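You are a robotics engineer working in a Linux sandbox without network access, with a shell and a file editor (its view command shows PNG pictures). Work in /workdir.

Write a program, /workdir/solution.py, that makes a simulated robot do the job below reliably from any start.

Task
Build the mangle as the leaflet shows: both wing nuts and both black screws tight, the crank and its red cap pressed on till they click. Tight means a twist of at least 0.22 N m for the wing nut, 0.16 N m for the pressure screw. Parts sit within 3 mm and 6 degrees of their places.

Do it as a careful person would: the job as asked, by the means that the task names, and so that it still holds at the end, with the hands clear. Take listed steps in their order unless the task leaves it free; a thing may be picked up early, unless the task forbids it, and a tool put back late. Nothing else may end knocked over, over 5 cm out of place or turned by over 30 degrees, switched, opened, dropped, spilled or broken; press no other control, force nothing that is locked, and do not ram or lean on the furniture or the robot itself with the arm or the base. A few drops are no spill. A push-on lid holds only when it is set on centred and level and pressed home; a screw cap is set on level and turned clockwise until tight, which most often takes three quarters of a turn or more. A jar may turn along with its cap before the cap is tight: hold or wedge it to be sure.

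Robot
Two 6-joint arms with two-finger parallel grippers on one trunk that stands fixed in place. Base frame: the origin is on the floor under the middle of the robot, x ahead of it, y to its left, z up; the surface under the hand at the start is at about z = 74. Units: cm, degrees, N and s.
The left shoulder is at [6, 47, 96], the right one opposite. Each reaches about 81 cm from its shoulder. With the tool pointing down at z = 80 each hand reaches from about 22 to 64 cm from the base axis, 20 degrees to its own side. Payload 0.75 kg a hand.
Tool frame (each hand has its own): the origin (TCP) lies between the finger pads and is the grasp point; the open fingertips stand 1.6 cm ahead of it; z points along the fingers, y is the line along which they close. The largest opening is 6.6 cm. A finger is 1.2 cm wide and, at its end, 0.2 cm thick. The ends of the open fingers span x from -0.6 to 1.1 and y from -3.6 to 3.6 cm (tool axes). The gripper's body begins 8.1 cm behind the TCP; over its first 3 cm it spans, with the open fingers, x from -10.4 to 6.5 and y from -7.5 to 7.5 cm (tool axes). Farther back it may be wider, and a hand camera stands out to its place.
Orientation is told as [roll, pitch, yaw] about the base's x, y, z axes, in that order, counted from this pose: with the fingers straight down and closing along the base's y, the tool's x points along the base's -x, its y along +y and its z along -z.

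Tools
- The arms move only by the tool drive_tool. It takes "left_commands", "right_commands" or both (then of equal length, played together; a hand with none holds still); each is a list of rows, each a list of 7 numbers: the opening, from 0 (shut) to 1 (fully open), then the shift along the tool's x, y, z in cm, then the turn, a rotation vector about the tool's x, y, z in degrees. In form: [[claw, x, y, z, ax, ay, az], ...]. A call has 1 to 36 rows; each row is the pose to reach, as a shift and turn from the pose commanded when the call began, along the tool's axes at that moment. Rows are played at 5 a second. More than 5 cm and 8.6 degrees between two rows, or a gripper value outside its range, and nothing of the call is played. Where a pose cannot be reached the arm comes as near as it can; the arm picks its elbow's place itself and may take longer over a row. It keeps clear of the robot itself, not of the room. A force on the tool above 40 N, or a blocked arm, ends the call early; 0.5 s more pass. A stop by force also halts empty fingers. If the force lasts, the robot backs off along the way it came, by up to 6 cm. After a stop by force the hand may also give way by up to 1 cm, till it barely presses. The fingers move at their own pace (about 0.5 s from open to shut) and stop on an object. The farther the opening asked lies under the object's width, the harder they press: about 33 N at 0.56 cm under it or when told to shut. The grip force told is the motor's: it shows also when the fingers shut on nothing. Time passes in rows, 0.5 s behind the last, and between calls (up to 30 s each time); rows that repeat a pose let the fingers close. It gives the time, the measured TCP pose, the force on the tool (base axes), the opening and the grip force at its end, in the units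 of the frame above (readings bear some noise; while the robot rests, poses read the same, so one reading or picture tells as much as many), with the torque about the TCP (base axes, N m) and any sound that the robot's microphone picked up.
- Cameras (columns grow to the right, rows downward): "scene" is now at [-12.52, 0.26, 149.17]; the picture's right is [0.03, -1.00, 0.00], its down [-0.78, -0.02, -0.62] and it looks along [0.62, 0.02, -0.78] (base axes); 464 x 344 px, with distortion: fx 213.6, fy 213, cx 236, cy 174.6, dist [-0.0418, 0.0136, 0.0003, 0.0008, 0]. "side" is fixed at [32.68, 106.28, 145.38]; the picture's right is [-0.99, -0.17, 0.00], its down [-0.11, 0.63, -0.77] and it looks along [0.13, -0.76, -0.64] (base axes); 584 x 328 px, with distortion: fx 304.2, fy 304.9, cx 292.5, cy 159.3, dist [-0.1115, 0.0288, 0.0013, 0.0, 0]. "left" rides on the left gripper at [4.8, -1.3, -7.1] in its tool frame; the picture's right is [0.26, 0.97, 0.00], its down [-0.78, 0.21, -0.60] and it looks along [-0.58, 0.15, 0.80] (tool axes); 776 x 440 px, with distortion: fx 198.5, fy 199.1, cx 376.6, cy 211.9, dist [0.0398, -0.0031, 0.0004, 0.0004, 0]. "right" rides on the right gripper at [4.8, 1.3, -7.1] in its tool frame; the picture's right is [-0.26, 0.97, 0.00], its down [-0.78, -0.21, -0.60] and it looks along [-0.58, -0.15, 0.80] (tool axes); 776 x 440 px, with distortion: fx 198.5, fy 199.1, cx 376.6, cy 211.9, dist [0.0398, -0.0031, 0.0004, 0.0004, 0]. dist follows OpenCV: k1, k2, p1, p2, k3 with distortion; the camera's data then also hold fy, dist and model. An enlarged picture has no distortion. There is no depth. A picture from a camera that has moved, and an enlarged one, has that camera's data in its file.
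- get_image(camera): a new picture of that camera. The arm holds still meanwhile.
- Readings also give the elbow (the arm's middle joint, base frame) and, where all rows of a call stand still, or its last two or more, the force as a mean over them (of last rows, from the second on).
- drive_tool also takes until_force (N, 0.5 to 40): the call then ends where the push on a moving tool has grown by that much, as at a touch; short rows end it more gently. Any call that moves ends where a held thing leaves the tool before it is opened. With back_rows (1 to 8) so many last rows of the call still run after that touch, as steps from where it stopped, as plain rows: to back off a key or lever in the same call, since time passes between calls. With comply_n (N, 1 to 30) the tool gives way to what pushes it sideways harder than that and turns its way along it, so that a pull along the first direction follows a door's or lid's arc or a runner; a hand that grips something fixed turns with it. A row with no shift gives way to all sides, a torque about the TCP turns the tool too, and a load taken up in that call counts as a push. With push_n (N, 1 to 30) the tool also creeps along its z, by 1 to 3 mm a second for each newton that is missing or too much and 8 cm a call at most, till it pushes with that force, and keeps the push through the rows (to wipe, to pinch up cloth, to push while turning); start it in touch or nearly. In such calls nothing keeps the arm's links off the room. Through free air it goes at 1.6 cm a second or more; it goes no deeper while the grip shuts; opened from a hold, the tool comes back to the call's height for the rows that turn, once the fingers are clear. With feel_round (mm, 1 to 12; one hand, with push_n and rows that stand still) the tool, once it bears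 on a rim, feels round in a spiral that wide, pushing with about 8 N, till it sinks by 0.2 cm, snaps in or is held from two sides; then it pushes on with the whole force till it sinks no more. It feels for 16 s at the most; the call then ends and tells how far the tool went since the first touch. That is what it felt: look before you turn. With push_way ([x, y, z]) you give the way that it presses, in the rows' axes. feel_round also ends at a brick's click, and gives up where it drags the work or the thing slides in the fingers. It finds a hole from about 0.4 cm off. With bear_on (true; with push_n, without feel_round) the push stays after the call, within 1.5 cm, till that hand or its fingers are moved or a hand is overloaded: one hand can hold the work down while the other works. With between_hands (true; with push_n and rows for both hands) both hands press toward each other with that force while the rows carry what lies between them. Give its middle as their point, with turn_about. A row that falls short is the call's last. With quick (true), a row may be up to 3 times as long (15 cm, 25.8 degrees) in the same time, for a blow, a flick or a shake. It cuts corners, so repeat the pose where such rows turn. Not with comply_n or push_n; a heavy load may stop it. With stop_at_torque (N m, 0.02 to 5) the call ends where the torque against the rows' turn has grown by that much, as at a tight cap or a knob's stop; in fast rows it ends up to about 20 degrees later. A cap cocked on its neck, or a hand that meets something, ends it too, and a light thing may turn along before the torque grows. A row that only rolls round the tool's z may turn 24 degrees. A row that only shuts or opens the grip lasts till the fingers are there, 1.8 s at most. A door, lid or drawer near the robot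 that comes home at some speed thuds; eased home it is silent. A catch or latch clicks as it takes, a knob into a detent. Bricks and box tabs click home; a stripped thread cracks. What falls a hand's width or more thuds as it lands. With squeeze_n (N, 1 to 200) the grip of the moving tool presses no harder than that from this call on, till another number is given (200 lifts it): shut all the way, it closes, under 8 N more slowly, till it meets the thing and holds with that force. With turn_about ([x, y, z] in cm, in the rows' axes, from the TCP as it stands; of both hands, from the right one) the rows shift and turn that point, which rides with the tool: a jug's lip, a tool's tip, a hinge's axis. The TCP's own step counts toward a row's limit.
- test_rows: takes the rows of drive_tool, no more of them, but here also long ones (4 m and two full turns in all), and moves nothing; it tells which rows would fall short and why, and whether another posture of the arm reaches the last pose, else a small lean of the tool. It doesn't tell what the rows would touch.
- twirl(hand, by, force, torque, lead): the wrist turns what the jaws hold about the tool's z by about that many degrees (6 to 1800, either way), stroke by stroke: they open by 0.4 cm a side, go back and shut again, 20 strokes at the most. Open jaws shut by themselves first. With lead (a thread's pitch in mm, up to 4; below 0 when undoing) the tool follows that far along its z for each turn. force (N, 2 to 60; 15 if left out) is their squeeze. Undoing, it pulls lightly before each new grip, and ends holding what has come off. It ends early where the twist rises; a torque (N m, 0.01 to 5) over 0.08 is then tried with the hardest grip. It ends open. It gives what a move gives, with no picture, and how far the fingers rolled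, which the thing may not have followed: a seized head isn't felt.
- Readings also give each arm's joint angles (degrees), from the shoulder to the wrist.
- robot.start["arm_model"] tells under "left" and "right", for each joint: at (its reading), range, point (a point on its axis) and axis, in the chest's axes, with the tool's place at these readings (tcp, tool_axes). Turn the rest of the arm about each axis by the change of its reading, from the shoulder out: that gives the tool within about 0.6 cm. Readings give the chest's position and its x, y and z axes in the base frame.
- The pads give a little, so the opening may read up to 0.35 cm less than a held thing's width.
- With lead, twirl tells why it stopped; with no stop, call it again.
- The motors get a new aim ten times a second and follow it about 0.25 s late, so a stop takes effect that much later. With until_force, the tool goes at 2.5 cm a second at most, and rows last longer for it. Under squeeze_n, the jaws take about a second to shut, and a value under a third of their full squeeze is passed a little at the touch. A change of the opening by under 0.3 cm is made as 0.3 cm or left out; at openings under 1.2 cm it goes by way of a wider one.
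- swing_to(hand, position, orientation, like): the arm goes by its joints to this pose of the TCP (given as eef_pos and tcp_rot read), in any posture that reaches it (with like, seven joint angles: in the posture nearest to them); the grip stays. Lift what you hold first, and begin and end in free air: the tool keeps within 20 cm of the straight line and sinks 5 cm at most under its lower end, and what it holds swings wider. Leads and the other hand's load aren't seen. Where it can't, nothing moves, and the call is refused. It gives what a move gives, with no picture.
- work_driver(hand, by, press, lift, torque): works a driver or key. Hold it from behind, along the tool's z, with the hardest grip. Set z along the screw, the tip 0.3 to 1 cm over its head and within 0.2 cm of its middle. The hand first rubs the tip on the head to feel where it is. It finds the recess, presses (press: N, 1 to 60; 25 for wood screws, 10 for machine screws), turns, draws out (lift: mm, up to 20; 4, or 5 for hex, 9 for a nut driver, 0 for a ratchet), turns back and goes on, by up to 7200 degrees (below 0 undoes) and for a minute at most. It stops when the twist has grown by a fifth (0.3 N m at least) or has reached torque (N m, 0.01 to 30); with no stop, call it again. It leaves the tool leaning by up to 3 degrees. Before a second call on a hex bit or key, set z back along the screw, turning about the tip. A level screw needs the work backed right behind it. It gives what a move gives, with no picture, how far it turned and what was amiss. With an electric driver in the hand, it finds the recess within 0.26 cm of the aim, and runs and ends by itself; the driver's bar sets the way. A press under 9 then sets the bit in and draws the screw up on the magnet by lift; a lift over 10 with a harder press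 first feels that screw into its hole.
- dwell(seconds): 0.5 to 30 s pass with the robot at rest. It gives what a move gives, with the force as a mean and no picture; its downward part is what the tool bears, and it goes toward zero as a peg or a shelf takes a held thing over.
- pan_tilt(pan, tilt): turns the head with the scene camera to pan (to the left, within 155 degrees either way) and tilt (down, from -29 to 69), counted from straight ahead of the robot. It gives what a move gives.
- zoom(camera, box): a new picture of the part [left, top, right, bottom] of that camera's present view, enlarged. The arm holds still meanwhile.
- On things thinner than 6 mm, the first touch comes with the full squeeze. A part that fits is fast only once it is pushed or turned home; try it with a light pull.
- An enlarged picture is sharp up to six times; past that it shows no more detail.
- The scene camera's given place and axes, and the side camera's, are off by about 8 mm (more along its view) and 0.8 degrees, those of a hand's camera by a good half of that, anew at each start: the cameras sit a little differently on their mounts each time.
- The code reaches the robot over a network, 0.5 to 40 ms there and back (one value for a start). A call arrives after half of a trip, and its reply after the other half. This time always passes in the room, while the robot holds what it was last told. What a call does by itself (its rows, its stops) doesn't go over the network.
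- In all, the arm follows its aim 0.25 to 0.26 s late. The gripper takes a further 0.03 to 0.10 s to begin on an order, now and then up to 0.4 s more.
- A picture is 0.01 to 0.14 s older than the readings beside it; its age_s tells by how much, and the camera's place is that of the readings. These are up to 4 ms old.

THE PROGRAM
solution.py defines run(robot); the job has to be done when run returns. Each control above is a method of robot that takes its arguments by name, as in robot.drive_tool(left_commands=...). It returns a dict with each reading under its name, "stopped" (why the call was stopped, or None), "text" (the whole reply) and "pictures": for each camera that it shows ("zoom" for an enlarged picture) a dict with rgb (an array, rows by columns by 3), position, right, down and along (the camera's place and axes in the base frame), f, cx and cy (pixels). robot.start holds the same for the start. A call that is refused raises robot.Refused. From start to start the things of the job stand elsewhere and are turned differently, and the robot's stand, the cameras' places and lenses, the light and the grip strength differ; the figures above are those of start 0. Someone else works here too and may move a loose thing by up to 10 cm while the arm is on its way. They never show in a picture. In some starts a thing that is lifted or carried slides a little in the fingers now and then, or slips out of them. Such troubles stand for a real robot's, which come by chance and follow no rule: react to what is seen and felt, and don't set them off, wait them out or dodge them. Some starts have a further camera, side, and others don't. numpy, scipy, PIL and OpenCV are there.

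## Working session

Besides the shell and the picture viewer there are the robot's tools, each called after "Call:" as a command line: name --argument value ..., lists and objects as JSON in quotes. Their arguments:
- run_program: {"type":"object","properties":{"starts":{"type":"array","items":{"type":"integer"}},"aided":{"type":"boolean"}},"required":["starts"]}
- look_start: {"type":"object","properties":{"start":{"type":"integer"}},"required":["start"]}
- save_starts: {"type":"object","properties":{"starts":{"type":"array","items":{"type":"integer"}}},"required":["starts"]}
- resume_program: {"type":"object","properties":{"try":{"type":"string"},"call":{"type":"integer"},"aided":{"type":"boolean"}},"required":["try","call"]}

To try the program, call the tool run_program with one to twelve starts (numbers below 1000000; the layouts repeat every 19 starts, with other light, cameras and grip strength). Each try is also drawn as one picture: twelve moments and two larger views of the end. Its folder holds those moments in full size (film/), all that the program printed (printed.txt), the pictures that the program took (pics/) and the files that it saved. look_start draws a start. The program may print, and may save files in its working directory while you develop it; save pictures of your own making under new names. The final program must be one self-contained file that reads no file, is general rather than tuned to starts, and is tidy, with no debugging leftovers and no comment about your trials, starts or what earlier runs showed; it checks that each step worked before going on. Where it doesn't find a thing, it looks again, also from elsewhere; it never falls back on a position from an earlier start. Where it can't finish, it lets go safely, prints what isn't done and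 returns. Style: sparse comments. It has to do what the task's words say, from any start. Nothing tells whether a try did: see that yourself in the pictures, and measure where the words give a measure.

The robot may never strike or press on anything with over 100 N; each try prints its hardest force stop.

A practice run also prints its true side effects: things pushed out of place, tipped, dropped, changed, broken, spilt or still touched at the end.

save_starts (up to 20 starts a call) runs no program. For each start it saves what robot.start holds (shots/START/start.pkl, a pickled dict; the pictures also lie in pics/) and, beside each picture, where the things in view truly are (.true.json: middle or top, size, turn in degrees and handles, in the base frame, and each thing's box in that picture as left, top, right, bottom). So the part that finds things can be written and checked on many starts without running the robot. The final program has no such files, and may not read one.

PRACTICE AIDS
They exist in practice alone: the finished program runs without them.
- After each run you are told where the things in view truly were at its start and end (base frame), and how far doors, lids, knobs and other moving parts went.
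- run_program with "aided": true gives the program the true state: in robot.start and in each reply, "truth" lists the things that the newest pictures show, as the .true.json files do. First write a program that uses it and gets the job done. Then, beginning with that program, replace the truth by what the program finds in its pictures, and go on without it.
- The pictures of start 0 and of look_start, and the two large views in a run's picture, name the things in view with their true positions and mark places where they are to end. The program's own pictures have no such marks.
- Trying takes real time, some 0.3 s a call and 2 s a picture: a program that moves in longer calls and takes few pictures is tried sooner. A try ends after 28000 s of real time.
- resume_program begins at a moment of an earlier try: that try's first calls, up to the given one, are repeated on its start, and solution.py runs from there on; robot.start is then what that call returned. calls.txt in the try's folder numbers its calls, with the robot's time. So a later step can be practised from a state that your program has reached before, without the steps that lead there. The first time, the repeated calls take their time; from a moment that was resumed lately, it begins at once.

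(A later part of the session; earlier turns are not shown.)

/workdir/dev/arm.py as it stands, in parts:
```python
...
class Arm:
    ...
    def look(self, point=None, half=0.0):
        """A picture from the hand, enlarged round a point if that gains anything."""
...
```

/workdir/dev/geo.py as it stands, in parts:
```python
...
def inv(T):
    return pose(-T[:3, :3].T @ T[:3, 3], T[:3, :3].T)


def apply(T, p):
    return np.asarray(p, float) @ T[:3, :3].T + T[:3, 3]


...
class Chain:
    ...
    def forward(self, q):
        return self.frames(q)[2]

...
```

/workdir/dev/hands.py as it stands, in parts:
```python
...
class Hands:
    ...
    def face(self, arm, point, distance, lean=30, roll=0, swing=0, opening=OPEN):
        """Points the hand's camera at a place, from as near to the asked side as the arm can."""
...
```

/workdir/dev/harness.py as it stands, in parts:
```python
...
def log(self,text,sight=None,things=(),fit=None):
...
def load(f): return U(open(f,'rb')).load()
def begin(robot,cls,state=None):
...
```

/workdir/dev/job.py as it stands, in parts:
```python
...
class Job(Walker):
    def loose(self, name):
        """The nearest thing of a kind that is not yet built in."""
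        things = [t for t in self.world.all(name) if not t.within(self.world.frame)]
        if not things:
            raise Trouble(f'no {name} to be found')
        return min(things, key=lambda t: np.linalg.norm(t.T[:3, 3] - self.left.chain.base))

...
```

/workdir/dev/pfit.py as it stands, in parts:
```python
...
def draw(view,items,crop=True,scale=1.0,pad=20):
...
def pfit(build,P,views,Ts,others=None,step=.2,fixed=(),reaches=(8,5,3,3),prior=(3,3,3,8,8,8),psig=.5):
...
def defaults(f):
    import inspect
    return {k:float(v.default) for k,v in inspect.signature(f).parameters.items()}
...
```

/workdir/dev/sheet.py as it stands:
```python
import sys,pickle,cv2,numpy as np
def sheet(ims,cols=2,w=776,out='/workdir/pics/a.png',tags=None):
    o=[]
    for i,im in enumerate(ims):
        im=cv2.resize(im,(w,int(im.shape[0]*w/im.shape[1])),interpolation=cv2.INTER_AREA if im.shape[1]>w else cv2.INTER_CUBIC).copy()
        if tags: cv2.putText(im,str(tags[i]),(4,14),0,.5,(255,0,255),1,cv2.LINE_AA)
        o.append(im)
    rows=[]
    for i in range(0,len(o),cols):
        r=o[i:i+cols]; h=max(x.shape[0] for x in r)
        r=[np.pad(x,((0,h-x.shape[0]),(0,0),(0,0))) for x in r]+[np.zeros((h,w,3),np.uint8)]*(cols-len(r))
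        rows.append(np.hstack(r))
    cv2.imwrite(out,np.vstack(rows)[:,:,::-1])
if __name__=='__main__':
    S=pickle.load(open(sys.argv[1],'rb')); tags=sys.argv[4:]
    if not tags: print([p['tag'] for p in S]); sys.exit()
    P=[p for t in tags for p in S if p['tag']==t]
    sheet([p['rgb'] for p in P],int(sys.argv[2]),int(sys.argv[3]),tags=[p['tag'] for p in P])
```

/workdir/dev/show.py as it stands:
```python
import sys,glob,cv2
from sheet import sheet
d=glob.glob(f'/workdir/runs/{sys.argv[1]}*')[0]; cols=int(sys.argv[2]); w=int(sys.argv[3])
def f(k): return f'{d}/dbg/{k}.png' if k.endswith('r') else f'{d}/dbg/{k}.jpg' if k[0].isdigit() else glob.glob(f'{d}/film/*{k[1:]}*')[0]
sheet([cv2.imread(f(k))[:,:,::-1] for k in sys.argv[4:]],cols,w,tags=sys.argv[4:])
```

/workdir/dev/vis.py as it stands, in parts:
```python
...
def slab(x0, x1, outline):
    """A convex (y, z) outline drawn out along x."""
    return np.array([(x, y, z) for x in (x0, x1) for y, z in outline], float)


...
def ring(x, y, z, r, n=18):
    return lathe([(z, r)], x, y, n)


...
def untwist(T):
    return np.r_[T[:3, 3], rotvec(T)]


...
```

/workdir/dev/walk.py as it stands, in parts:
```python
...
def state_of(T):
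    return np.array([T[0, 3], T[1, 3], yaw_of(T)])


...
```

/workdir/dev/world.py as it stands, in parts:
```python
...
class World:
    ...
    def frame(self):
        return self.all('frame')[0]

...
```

View /workdir/pics/a.png

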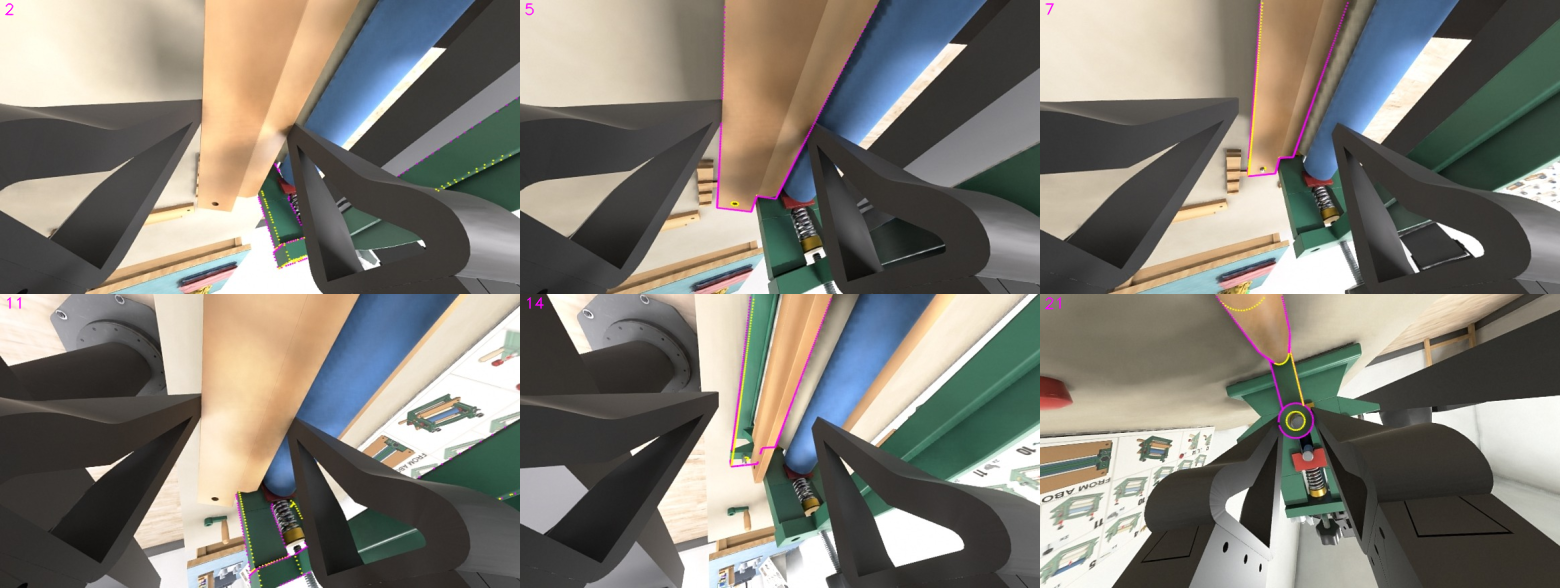

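```bash
cd /workdir/dev; cat > t26.py <<'E'
import sys,json,glob; sys.path.insert(0,'.')
from job import *
import harness
for f in ('025_start0/state_prepare','033_start0/state_walk_frame','035_start0/state_put_bar','040_start0/state_put_nuts','042_start0/state_put_screws','043_start0/state_put_boards'):
    J=harness.load(f'/workdir/runs/{f}.pkl'); print(f,len(J.world.sightings),state_of(J.world.frame.T)); print('  L',J.left.errors); print('  R',J.right.errors)
w=J.world
names={id(t.mark):t.name for t in w.things}
for rig,q,X,A,W,mark in w.sightings[-75:]:
    if rig is w.head: continue
    r=untwist(inv(mark.T)@rig.forward(q)@X); print(rig.side[0],names.get(id(mark),'-')[:5],np.round(mark.T[:3,3]),np.round(q),r,round(r@W@r))
E
python t26.py | cut -c1-170 | sed 's/  */ /g'
```

```text
025_start0/state_prepare 53 [ 55.01 18.33 -75.79]
 L [-0.24 -0.13 -0.25 1.28 1.25 -0.65 0.33 0.08 -0.3 -0.07 -0.19 0.13]
 R [-0. 0.03 -0.22 -0.86 0.23 -1.9 -0.15 0.27 -0.26 -0.1 -0.11 -0. ]
033_start0/state_walk_frame 66 [ 38.58 20.87 -90.29]
 L [-0.17 0.02 -0.29 1.09 1.04 -0.55 0.24 0.17 -0.21 -0.16 -0.06 0.09]
 R [ 0.08 0.01 -0.1 -0.74 0.1 -1.76 -0.03 0.24 -0.18 -0.24 -0.18 0.04]
035_start0/state_put_bar 114 [ 38.57 20.88 -90.44]
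 L [-0.14 0.13 -0.2 1.12 0.9 -0.48 0.31 0.26 -0.2 -0.24 -0.17 0.08]
 R [ 0.08 0.04 -0.1 -0.71 0.06 -1.81 0.03 0.21 -0.09 -0.28 -0.15 0.04]
040_start0/state_put_nuts 124 [ 38.56 20.9 -90.43]
 L [-0.14 0.13 -0.18 1.12 0.88 -0.46 0.32 0.27 -0.18 -0.23 -0.17 0.08]
 R [ 0.08 0.03 -0.09 -0.71 0.06 -1.81 0.05 0.23 -0.08 -0.28 -0.15 0.05]
042_start0/state_put_screws 135 [ 38.59 20.9 -90.41]
 L [-0.13 0.09 -0.14 1.1 0.87 -0.44 0.36 0.26 -0.18 -0.23 -0.16 0.07]
 R [ 0.1 0.07 -0.21 -0.74 0.1 -1.71 0. 0.2 -0.15 -0.33 -0.22 0.06]
043_start0/state_put_boards 138 [ 38.6 20.88 -90.41]
 L [-0.13 -0.03 -0.14 1.11 0.9 -0.45 0.37 0.24 -0.2 -0.15 -0.09 0.07]
 R [ 0.09 0.08 -0.23 -0.74 0.11 -1.7 -0. 0.19 -0.15 -0.34 -0.22 0.05]
l - [38. 17. 74.] [ 80. 37. 87. -49. 69. 115.] [ 0. -0.02 -0.01 -0.17 0.04 0.03] 0
l - [38. 17. 74.] [ 79. 33. 94. -53. 62. 118.] [-0.01 0. -0.01 -0.12 0.01 0.01] 0
l frame [39. 21. 74.] [ 78. 20. 116. -61. 48. 121.] [-0.05 0.01 -0.02 -0.17 0.09 0.12] 1
l - [34. 1. 74.] [61. 46. 64. -1. 69. 66.] [ 0. -0.02 -0.06 -0.04 -0. 0. ] 0
l - [40. 3. 74.] [ 54. 54. 49. -1. 77. -30.] [-0.01 -0. -0.03 -0.08 0.05 0.02] 0
l - [52. 20. 74.] [31. 45. 67. -1. 69. 91.] [-0. -0. -0.01 -0. 0.05 -0. ] 0
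l frame [39. 21. 74.] [ 26. 3. 103. -1. 73. 26.] [-0.05 0. -0.03 0.02 0.15 0.09] 1
l frame [39. 21. 74.] [ 26. 5. 107. -1. 67. 27.] [-0.01 0. -0.03 0.03 0.16 0.13] 1
l frame [39. 21. 74.] [ 27. 4. 105. -2. 70. 27.] [-0.02 -0.01 -0.03 -0.02 0.16 0.07] 1
l - [32. -6. 74.] [ 69. 49. 58. -12. 65. 59.] [ 0. -0.02 -0.04 -0.06 -0.02 -0.04] 0
l frame [39. 21. 74.] [ 53. 22. 78. -11. 72. 55.] [ 0.01 -0.03 0.03 -0.1 0.03 0. ] 0
l frame [39. 21. 74.] [ 53. 24. 81. -11. 67. 55.] [ 0.04 0. 0.03 -0.09 -0.01 -0. ] 1
l frame [39. 21. 74.] [ 53. 23. 79. -10. 70. 54.] [-0.02 -0.02 0.07 -0.12 0.07 0.05] 1
l - [43. 39. 77.] [ 4. 2. 129. 18. 33. -10.] [ 0.07 -0.04 -0.06 0.03 0.07 0.01] 0
l frame [39. 21. 74.] [ 31. 26. 102. 21. 56. -71.] [ 0.04 0.01 0.01 0.15 0.1 -0.24] 4
l frame [39. 21. 74.] [ 31. 16. 93. 18. 73. -64.] [0.07 0.05 0.06 0.19 0.08 0.03] 1
l - [44. 46. 77.] [ 2. 1. 129. -2. 34. 1.] [ 0.02 -0.02 -0.03 0.01 -0.02 0.04] 0
l frame [39. 21. 74.] [ 34. 14. 107. 14. 51. -65.] [ 0.08 -0.02 -0.01 0.12 0.03 -0.02] 1
l frame [39. 21. 74.] [ 35. 9. 102. 12. 60. -61.] [ 0.08 0.11 0.02 0.26 0.1 -0.1 ] 3
l - [31. 69. 74.] [-42. 12. 123. -1. 44. 48.] [ 0. -0.02 -0.08 0.02 0.08 -0. ] 0
l frame [39. 21. 74.] [ 26. 2. 104. -1. 73. 26.] [-0.02 -0.05 -0.03 -0.04 0.13 0. ] 1
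l frame [39. 21. 74.] [ 26. 5. 107. -1. 67. 26.] [-0.03 0. -0.04 -0.02 0.14 0.11] 1
l frame [39. 21. 74.] [ 26. 4. 106. -1. 70. 26.] [-0.05 -0.01 -0.02 -0.07 0.16 0.06] 1
l - [39. -6. 74.] [62. 55. 46. -9. 69. 40.] [-0.01 0. 0.02 -0.05 -0.01 -0.07] 0
l frame [39. 21. 74.] [ 53. 22. 77. -11. 74. 55.] [ 0.01 -0.01 0.02 -0.11 0.01 -0.01] 0
l frame [39. 21. 74.] [ 53. 23. 81. -11. 68. 55.] [ 0.04 -0.01 0.02 -0.11 -0.02 -0.02] 1
l frame [39. 21. 74.] [ 53. 23. 79. -11. 71. 55.] [-0.01 0. 0.03 -0.11 0.04 0.01] 1
r - [ 40. -12. 74.] [46. 35. 82. 1. 62. 28.] [ 0.09 0.02 -0.25 0.11 -0.32 0.37] 1
l - [32. -2. 74.] [62. 49. 57. -1. 73. -8.] [ 0. -0.02 -0.08 -0.03 -0.03 0.08] 0
l frame [39. 21. 74.] [ 26. 3. 103. -2. 73. 26.] [-0.05 0.01 -0.03 -0.04 0.15 0.04] 1
l frame [39. 21. 74.] [ 25. 9. 107. 0. 66. 25.] [-0.01 -0.01 -0.02 0. 0.17 0.1 ] 1
l frame [39. 21. 74.] [ 25. 6. 103. 0. 74. 25.] [-0.05 -0.03 -0.01 -0.07 0.15 0.08] 1
r - [ 37. -17. 74.] [ 44. 26. 99. 1. 54. -15.] [ 0.01 0. -0.01 -0.04 -0.19 -0.18] 0
l - [31. -3. 74.] [64. 52. 52. -1. 76. 4.] [-0. 0. 0.01 -0.04 -0.1 0.14] 0
l frame [39. 21. 74.] [49. 28. 67. -1. 85. 49.] [-0. -0.04 0.03 -0.16 -0.01 -0.07] 1
l frame [39. 21. 74.] [49. 29. 77. 0. 72. 48.] [ 0.04 -0.01 -0.01 -0.14 0.01 -0.13] 2
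l frame [39. 21. 74.] [49. 27. 73. -2. 78. 49.] [-0.01 -0.02 0.04 -0.14 0.04 -0.05] 1
l - [ 35. -13. 74.] [66. 52. 58. -4. 46. 7.] [-0.08 0.09 0.19 -0.16 -0.02 0.04] 1
l frame [39. 21. 74.] [ 34. -9. 121. -18. 48. 42.] [-0.06 0. -0. 0.01 0.14 0.11] 1
l frame [39. 21. 74.] [ 34. -5. 127. -23. 39. 49.] [ 0.07 0.05 -0.03 -0.01 0.01 0.02] 2
l frame [39. 21. 74.] [ 34. -4. 125. -21. 41. 46.] [ 0.02 0.04 -0.06 -0.02 0.03 0.02] 1
l frame [39. 21. 74.] [ 32. -5. 119. -16. 50. 41.] [-0.02 0.07 -0.03 0.04 0.07 0.03] 1
r - [ 44. -24. 74.] [31. 29. 95. 1. 55. -6.] [ 0.01 0.01 -0.03 -0.05 -0.12 -0.02] 0
l - [31. -3. 74.] [64. 52. 53. -1. 74. -6.] [-0. -0. -0. 0.01 0.04 0.01] 0
l frame [39. 21. 74.] [49. 28. 68. -1. 83. 49.] [ 0. -0.04 0.02 -0.15 -0. -0.02] 1
l frame [39. 21. 74.] [ 53. 24. 84. -12. 64. 57.] [ 0.02 -0.02 0.01 -0.1 0.03 0. ] 0
l frame [39. 21. 74.] [ 54. 22. 83. -15. 67. 59.] [-0.03 -0. 0.05 -0.12 0.08 0.07] 1
l - [46. 80. 74.] [-39. 38. 71. -2. 70. -38.] [-0.04 -0. -0.05 -0.1 -0.06 0. ] 0
l frame [39. 21. 74.] [ 40. 14. 89. -1. 77. -50.] [ 0.02 0.04 0.08 0.12 0.06 -0.33] 4
l frame [39. 21. 74.] [ 40. 14. 90. -2. 76. -50.] [ 0.02 0.07 0.08 0.15 0.07 -0.3 ] 4
l frame [39. 21. 74.] [ 41. 14. 91. -2. 75. -50.] [-0.01 0.04 0.08 0.16 0.03 -0.3 ] 3
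r - [47. -0. 74.] [50. 55. 49. -5. 65. 29.] [ 0.05 0.02 -0.11 -0.02 -0.11 -0.11] 0
l - [31. -2. 74.] [ 64. 48. 61. -1. 70. -86.] [-0.01 -0. -0.03 0.04 0.04 -0.01] 0
l frame [39. 21. 74.] [ 29. -3. 108. -2. 75. 90.] [-0.01 -0.09 -0.03 -0.14 -0.04 0.02] 1
l frame [39. 21. 74.] [ 28. -3. 112. -1. 70. 90.] [-0.02 -0.05 -0.05 -0.12 -0.08 -0. ] 1
l frame [39. 21. 74.] [ 28. -3. 108. -0. 73. 47.] [-0.04 -0.06 -0.04 -0.13 0.02 -0.01] 1
r - [51. -4. 74.] [ 35. 52. 57. 24. 58. -62.] [-0. 0.09 -0.1 -0.03 -0.11 -0.13] 0
l - [31. -3. 74.] [64. 51. 54. -1. 73. 34.] [ 0.01 0. -0.05 -0.02 0.01 -0.01] 0
l frame [39. 21. 74.] [47. 33. 57. -1. 90. 90.] [-0.04 -0.09 0. -0.09 0.02 0. ] 2
l frame [39. 21. 74.] [47. 32. 61. -1. 86. 90.] [-0.03 -0.03 -0.01 -0.09 -0.04 -0.01] 0
l frame [39. 21. 74.] [46. 32. 57. -1. 90. 32.] [-0.02 0.05 0.09 0.19 0.11 0.02] 2
l - [ 45. -12. 75.] [ 50. 47. 67. 36. 28. -51.] [ 0.03 -0.01 0.03 -0.13 0.1 -0.06] 0
l frame [39. 21. 74.] [ 24. -24. 134. 10. 25. -14.] [-0.03 0.08 -0.05 0.11 0.04 0.2 ] 2
l frame [39. 21. 74.] [ 24. -22. 137. 14. 19. -18.] [ 0.04 0.1 -0.05 0.09 0.02 0.11] 2
l frame [39. 21. 74.] [ 23. -23. 136. 16. 21. -20.] [ 0.01 0.13 -0.02 0.09 0. 0.12] 3
l frame [39. 21. 74.] [ 27. -1. 99. -2. 80. 116.] [-0. -0.06 0. -0.01 -0.08 -0.06] 1
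r - [ 47. -18. 75.] [ 51. 25. 103. -44. 47. 98.] [-0.02 -0.04 -0.02 -0.24 0.07 0.01] 0
r frame [39. 21. 74.] [ 59. 41. 44. 8. 61. -11.] [ 0.05 0.07 -0.02 -0.03 -0.07 0.02] 2
r frame [39. 21. 74.] [ 58. 45. 38. 10. 66. -11.] [ 0.01 -0.01 0.02 -0.06 -0.04 0.08] 0
r frame [39. 21. 74.] [ 57. 45. 36. 10. 68. -11.] [ 0.01 -0.04 0.02 -0.01 -0.04 0.07] 0
l frame [39. 21. 74.] [ 50. 28. 58. -3. 94. 120.] [-0.04 -0.12 -0.01 -0.06 -0.07 0.08] 3
l frame [39. 21. 74.] [ 49. 26. 61. -1. 90. 113.] [ 0.01 -0.09 0.02 -0.05 -0.06 0.09] 1
l - [49. 67. 74.] [-26. 30. 87. -1. 63. -28.] [ 0.14 -0.04 -0.21 -0.12 -0.11 -0.08] 5
l - [63. 55. 74.] [-9. 53. 43. -1. 83. -3.] [ 0.15 -0.03 -0.2 -0.12 -0.05 0.07] 3
l frame [39. 21. 74.] [ 55. 6. 121. -21. 45. -22.] [0.14 0.01 0.02 0.11 0.05 0.07] 2
```

```bash
cd /workdir/dev; python show.py 043 2 780 1 8 1r 6r
```

```text
(no output)
```

View /workdir/pics/a.png

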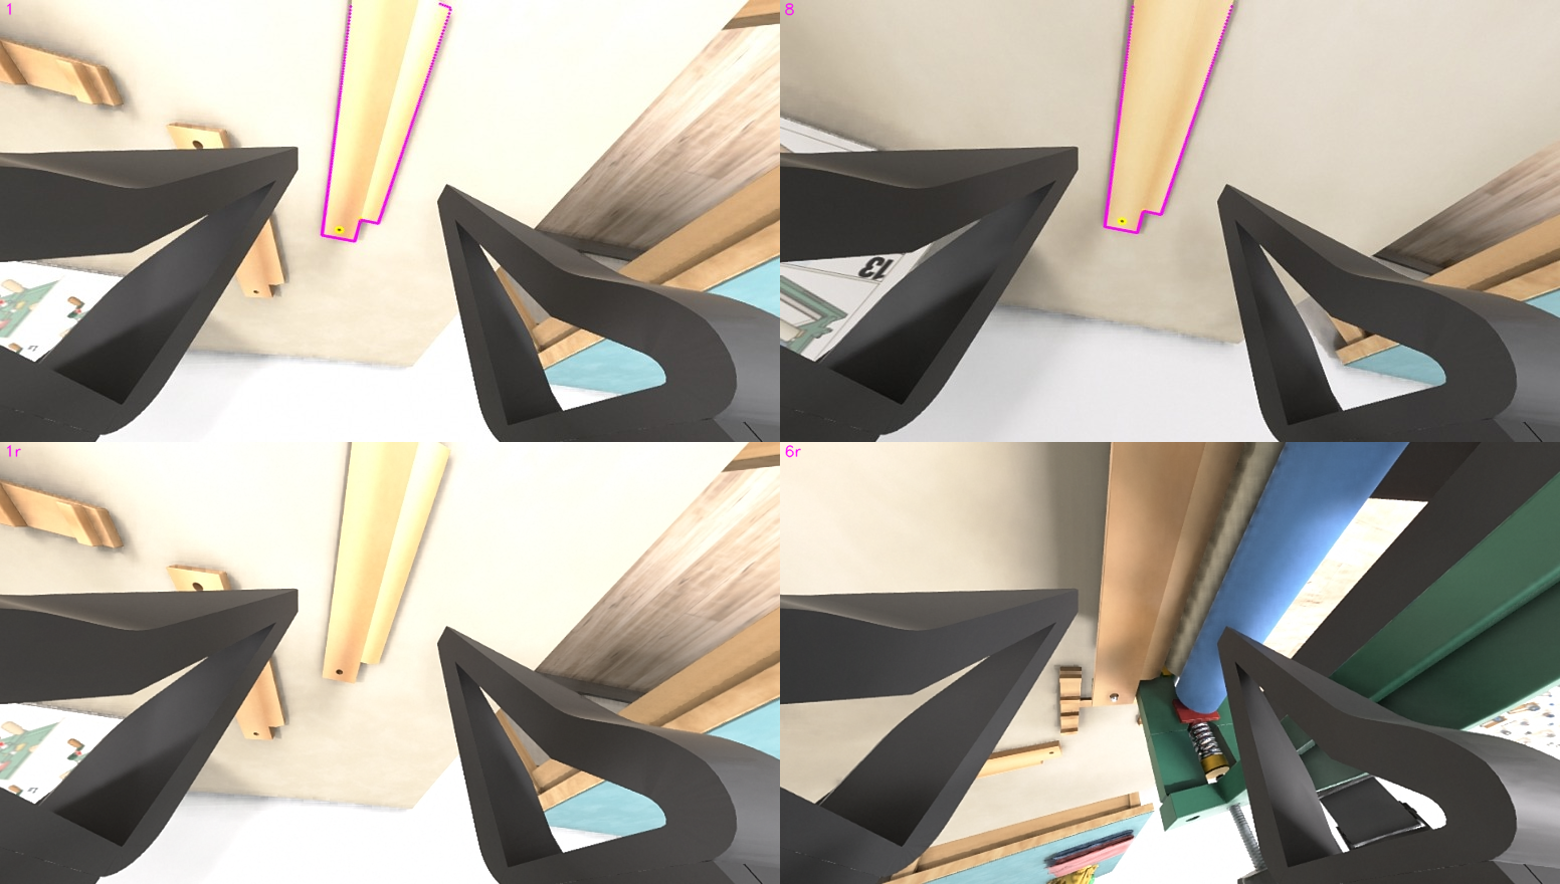

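```bash
cd /workdir/dev; cat > ../solution.py <<'E'
import sys,pickle; sys.path.insert(0,'/workdir/dev')
from job import *
import harness
@harness.guard
def run(robot):
    J=harness.begin(robot,Job,'/workdir/runs/042_start0/state_put_screws.pkl')
    t=J.loose('board'); out=[]; a=J.left
    for p,d,lean,roll,swing,half in (((0,1,0),26,10,90,0,14),((0,1,0),24,30,0,0,14),((-10,1,0),12,40,0,0,5),((-10,1,0),12,55,0,35,5),((-10,1,0),12,55,0,-35,5),((0,1,0),22,45,0,50,14),((0,1,0),22,45,0,-50,14),((10,1,0),12,15,90,0,5)):
        try: J.face(a,apply(t.T,p),d,lean,roll,swing)
        except Trouble: continue
        s=a.look(apply(t.T,p),half); J.log('view',s,[t]); out.append((s.view,inv(s.camera)@t.T,s.screens,s.camera))
    pickle.dump(out,open('views.pkl','wb'))
E
```

```text
(no output)
```

Call:
resume_program --try "042_start0" --call 818

```text
start 0: the program ran to its end; ended at 1200 s after 19 calls; force stops 0; side effects: none; picture: runs/044_start0/film.png
truly, at the start (base frame, cm): mangle frame middle [55.0, 18.3, 83.8], turned -76.0 degrees; drip pan middle [63.8, -14.0, 75.0], turned -63.0 degrees; drive roller middle [44.7, 38.4, 76.8], turned -92.0 degrees; pressure roller middle [43.5, 46.1, 76.8], turned -92.0 degrees; top bar middle [35.6, 16.8, 75.3], turned -96.0 degrees; brass bearing middle [32.2, 0.1, 75.1], turned -85.0 degrees; sliding bearing middle [40.4, 1.4, 75.7], turned -98.0 degrees; coil spring middle [39.9, -11.9, 75.4], turned -96.0 degrees; spring button middle [34.6, -12.5, 74.7], turned -92.0 degrees; feed board middle [62.6, 56.1, 74.5], turned 6.0 degrees; brass bearing middle [31.9, -5.5, 75.1], turned -104.0 degrees; sliding bearing middle [38.6, -5.5, 75.7], turned -114.0 degrees; coil spring middle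 [36.9, -17.0, 75.4], turned -90.0 degrees; spring button middle [44.0, -24.0, 74.7], turned -64.0 degrees; feed board middle [48.4, 67.7, 74.5], turned -2.0 degrees; wing nut middle [46.4, -0.5, 75.0], turned -2.0 degrees
truly, at the end (base frame, cm): mangle frame middle [38.5, 20.8, 83.8], turned -90.0 degrees; drip pan middle [38.6, 20.7, 76.6], turned -90.0 degrees; drive roller middle [38.5, 19.3, 80.4], turned 180.0 degrees; pressure roller middle [38.6, 20.6, 84.3], turned 180.0 degrees; top bar middle [38.5, 20.8, 91.9], turned -90.0 degrees; brass bearing middle [38.5, 31.4, 79.7], turned -90.0 degrees; sliding bearing middle [38.7, 31.3, 85.6], turned -91.0 degrees; coil spring middle [38.6, 31.3, 87.5], turned 3.0 degrees; spring button middle [38.7, 31.3, 89.0], turned -32.0 degrees; feed board middle [62.6, 56.1, 74.5], turned 6.0 degrees; feed board middle [48.4, 67.7, 74.5], turned -2.0 degrees; wing nut middle [35.5, 31.3, 92.8], turned -130.0 degrees; pressure screw middle [38.6, 31.3, 93.0], turned -19.0 degrees; wing nut middle [41.6, 10.3, 92.8], turned 17.0 degrees; pressure screw middle [38.4, 10.3, 93.0], turned 6.0 degrees; mangle crank middle [35.2, -22.4, 77.4], turned -9.0 degrees
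real 34
```

```bash
cd /workdir/dev; cat > t27.py <<'E'
import sys,pickle; sys.path.insert(0,'.')
from job import *
import pfit
from sheet import sheet
V=pickle.load(open('/workdir/runs/044_start0/views.pkl','rb'))
def board(L=11.8,y0=-1.8,y1=2.0,y2=4.0,l=8.5,t=1.0,t2=.5,hx=10.5,r=.37,yk=2.0):
    return [box(-L,L,y0,y1,0,t),slab(-l,l,[(y1-.01,0),(y2,0),(y2,t2),(yk+.01,t),(y1-.01,t)])],[ring(k*hx,0,t+.001,r,12) for k in (1,-1)],dict(colours='wood')
P,Ts,sh=pfit.pfit(board,pfit.defaults(board),[v[0] for v in V],[v[1] for v in V],[v[2] for v in V],.1,fixed=('L',),prior=(.15,.15,.15,.3,.3,.3),reaches=(14,10,6,4,3))
for v,T in zip(V,Ts): print((v[3]@T)[:3,3])
sheet([pfit.draw(v[0],[(sh,T,v[2])],False) for v,T in zip(V,Ts)],3,520)
E
python t27.py
```

```text
y0=-1.78, y1=1.97, y2=3.96, l=8.52, t=0.95, t2=0.57, hx=10.51, r=0.37, yk=2.89?  firm [0.76 0.6  0.77 0.75 0.78 0.77 0.62 0.79]
[48.68 66.67 74.04]
[48.65 66.78 73.87]
[48.5  66.7  73.91]
[48.5  66.67 73.94]
[48.38 66.82 73.91]
[48.52 66.67 73.95]
[48.73 66.62 73.85]
[48.57 66.63 74.06]
```

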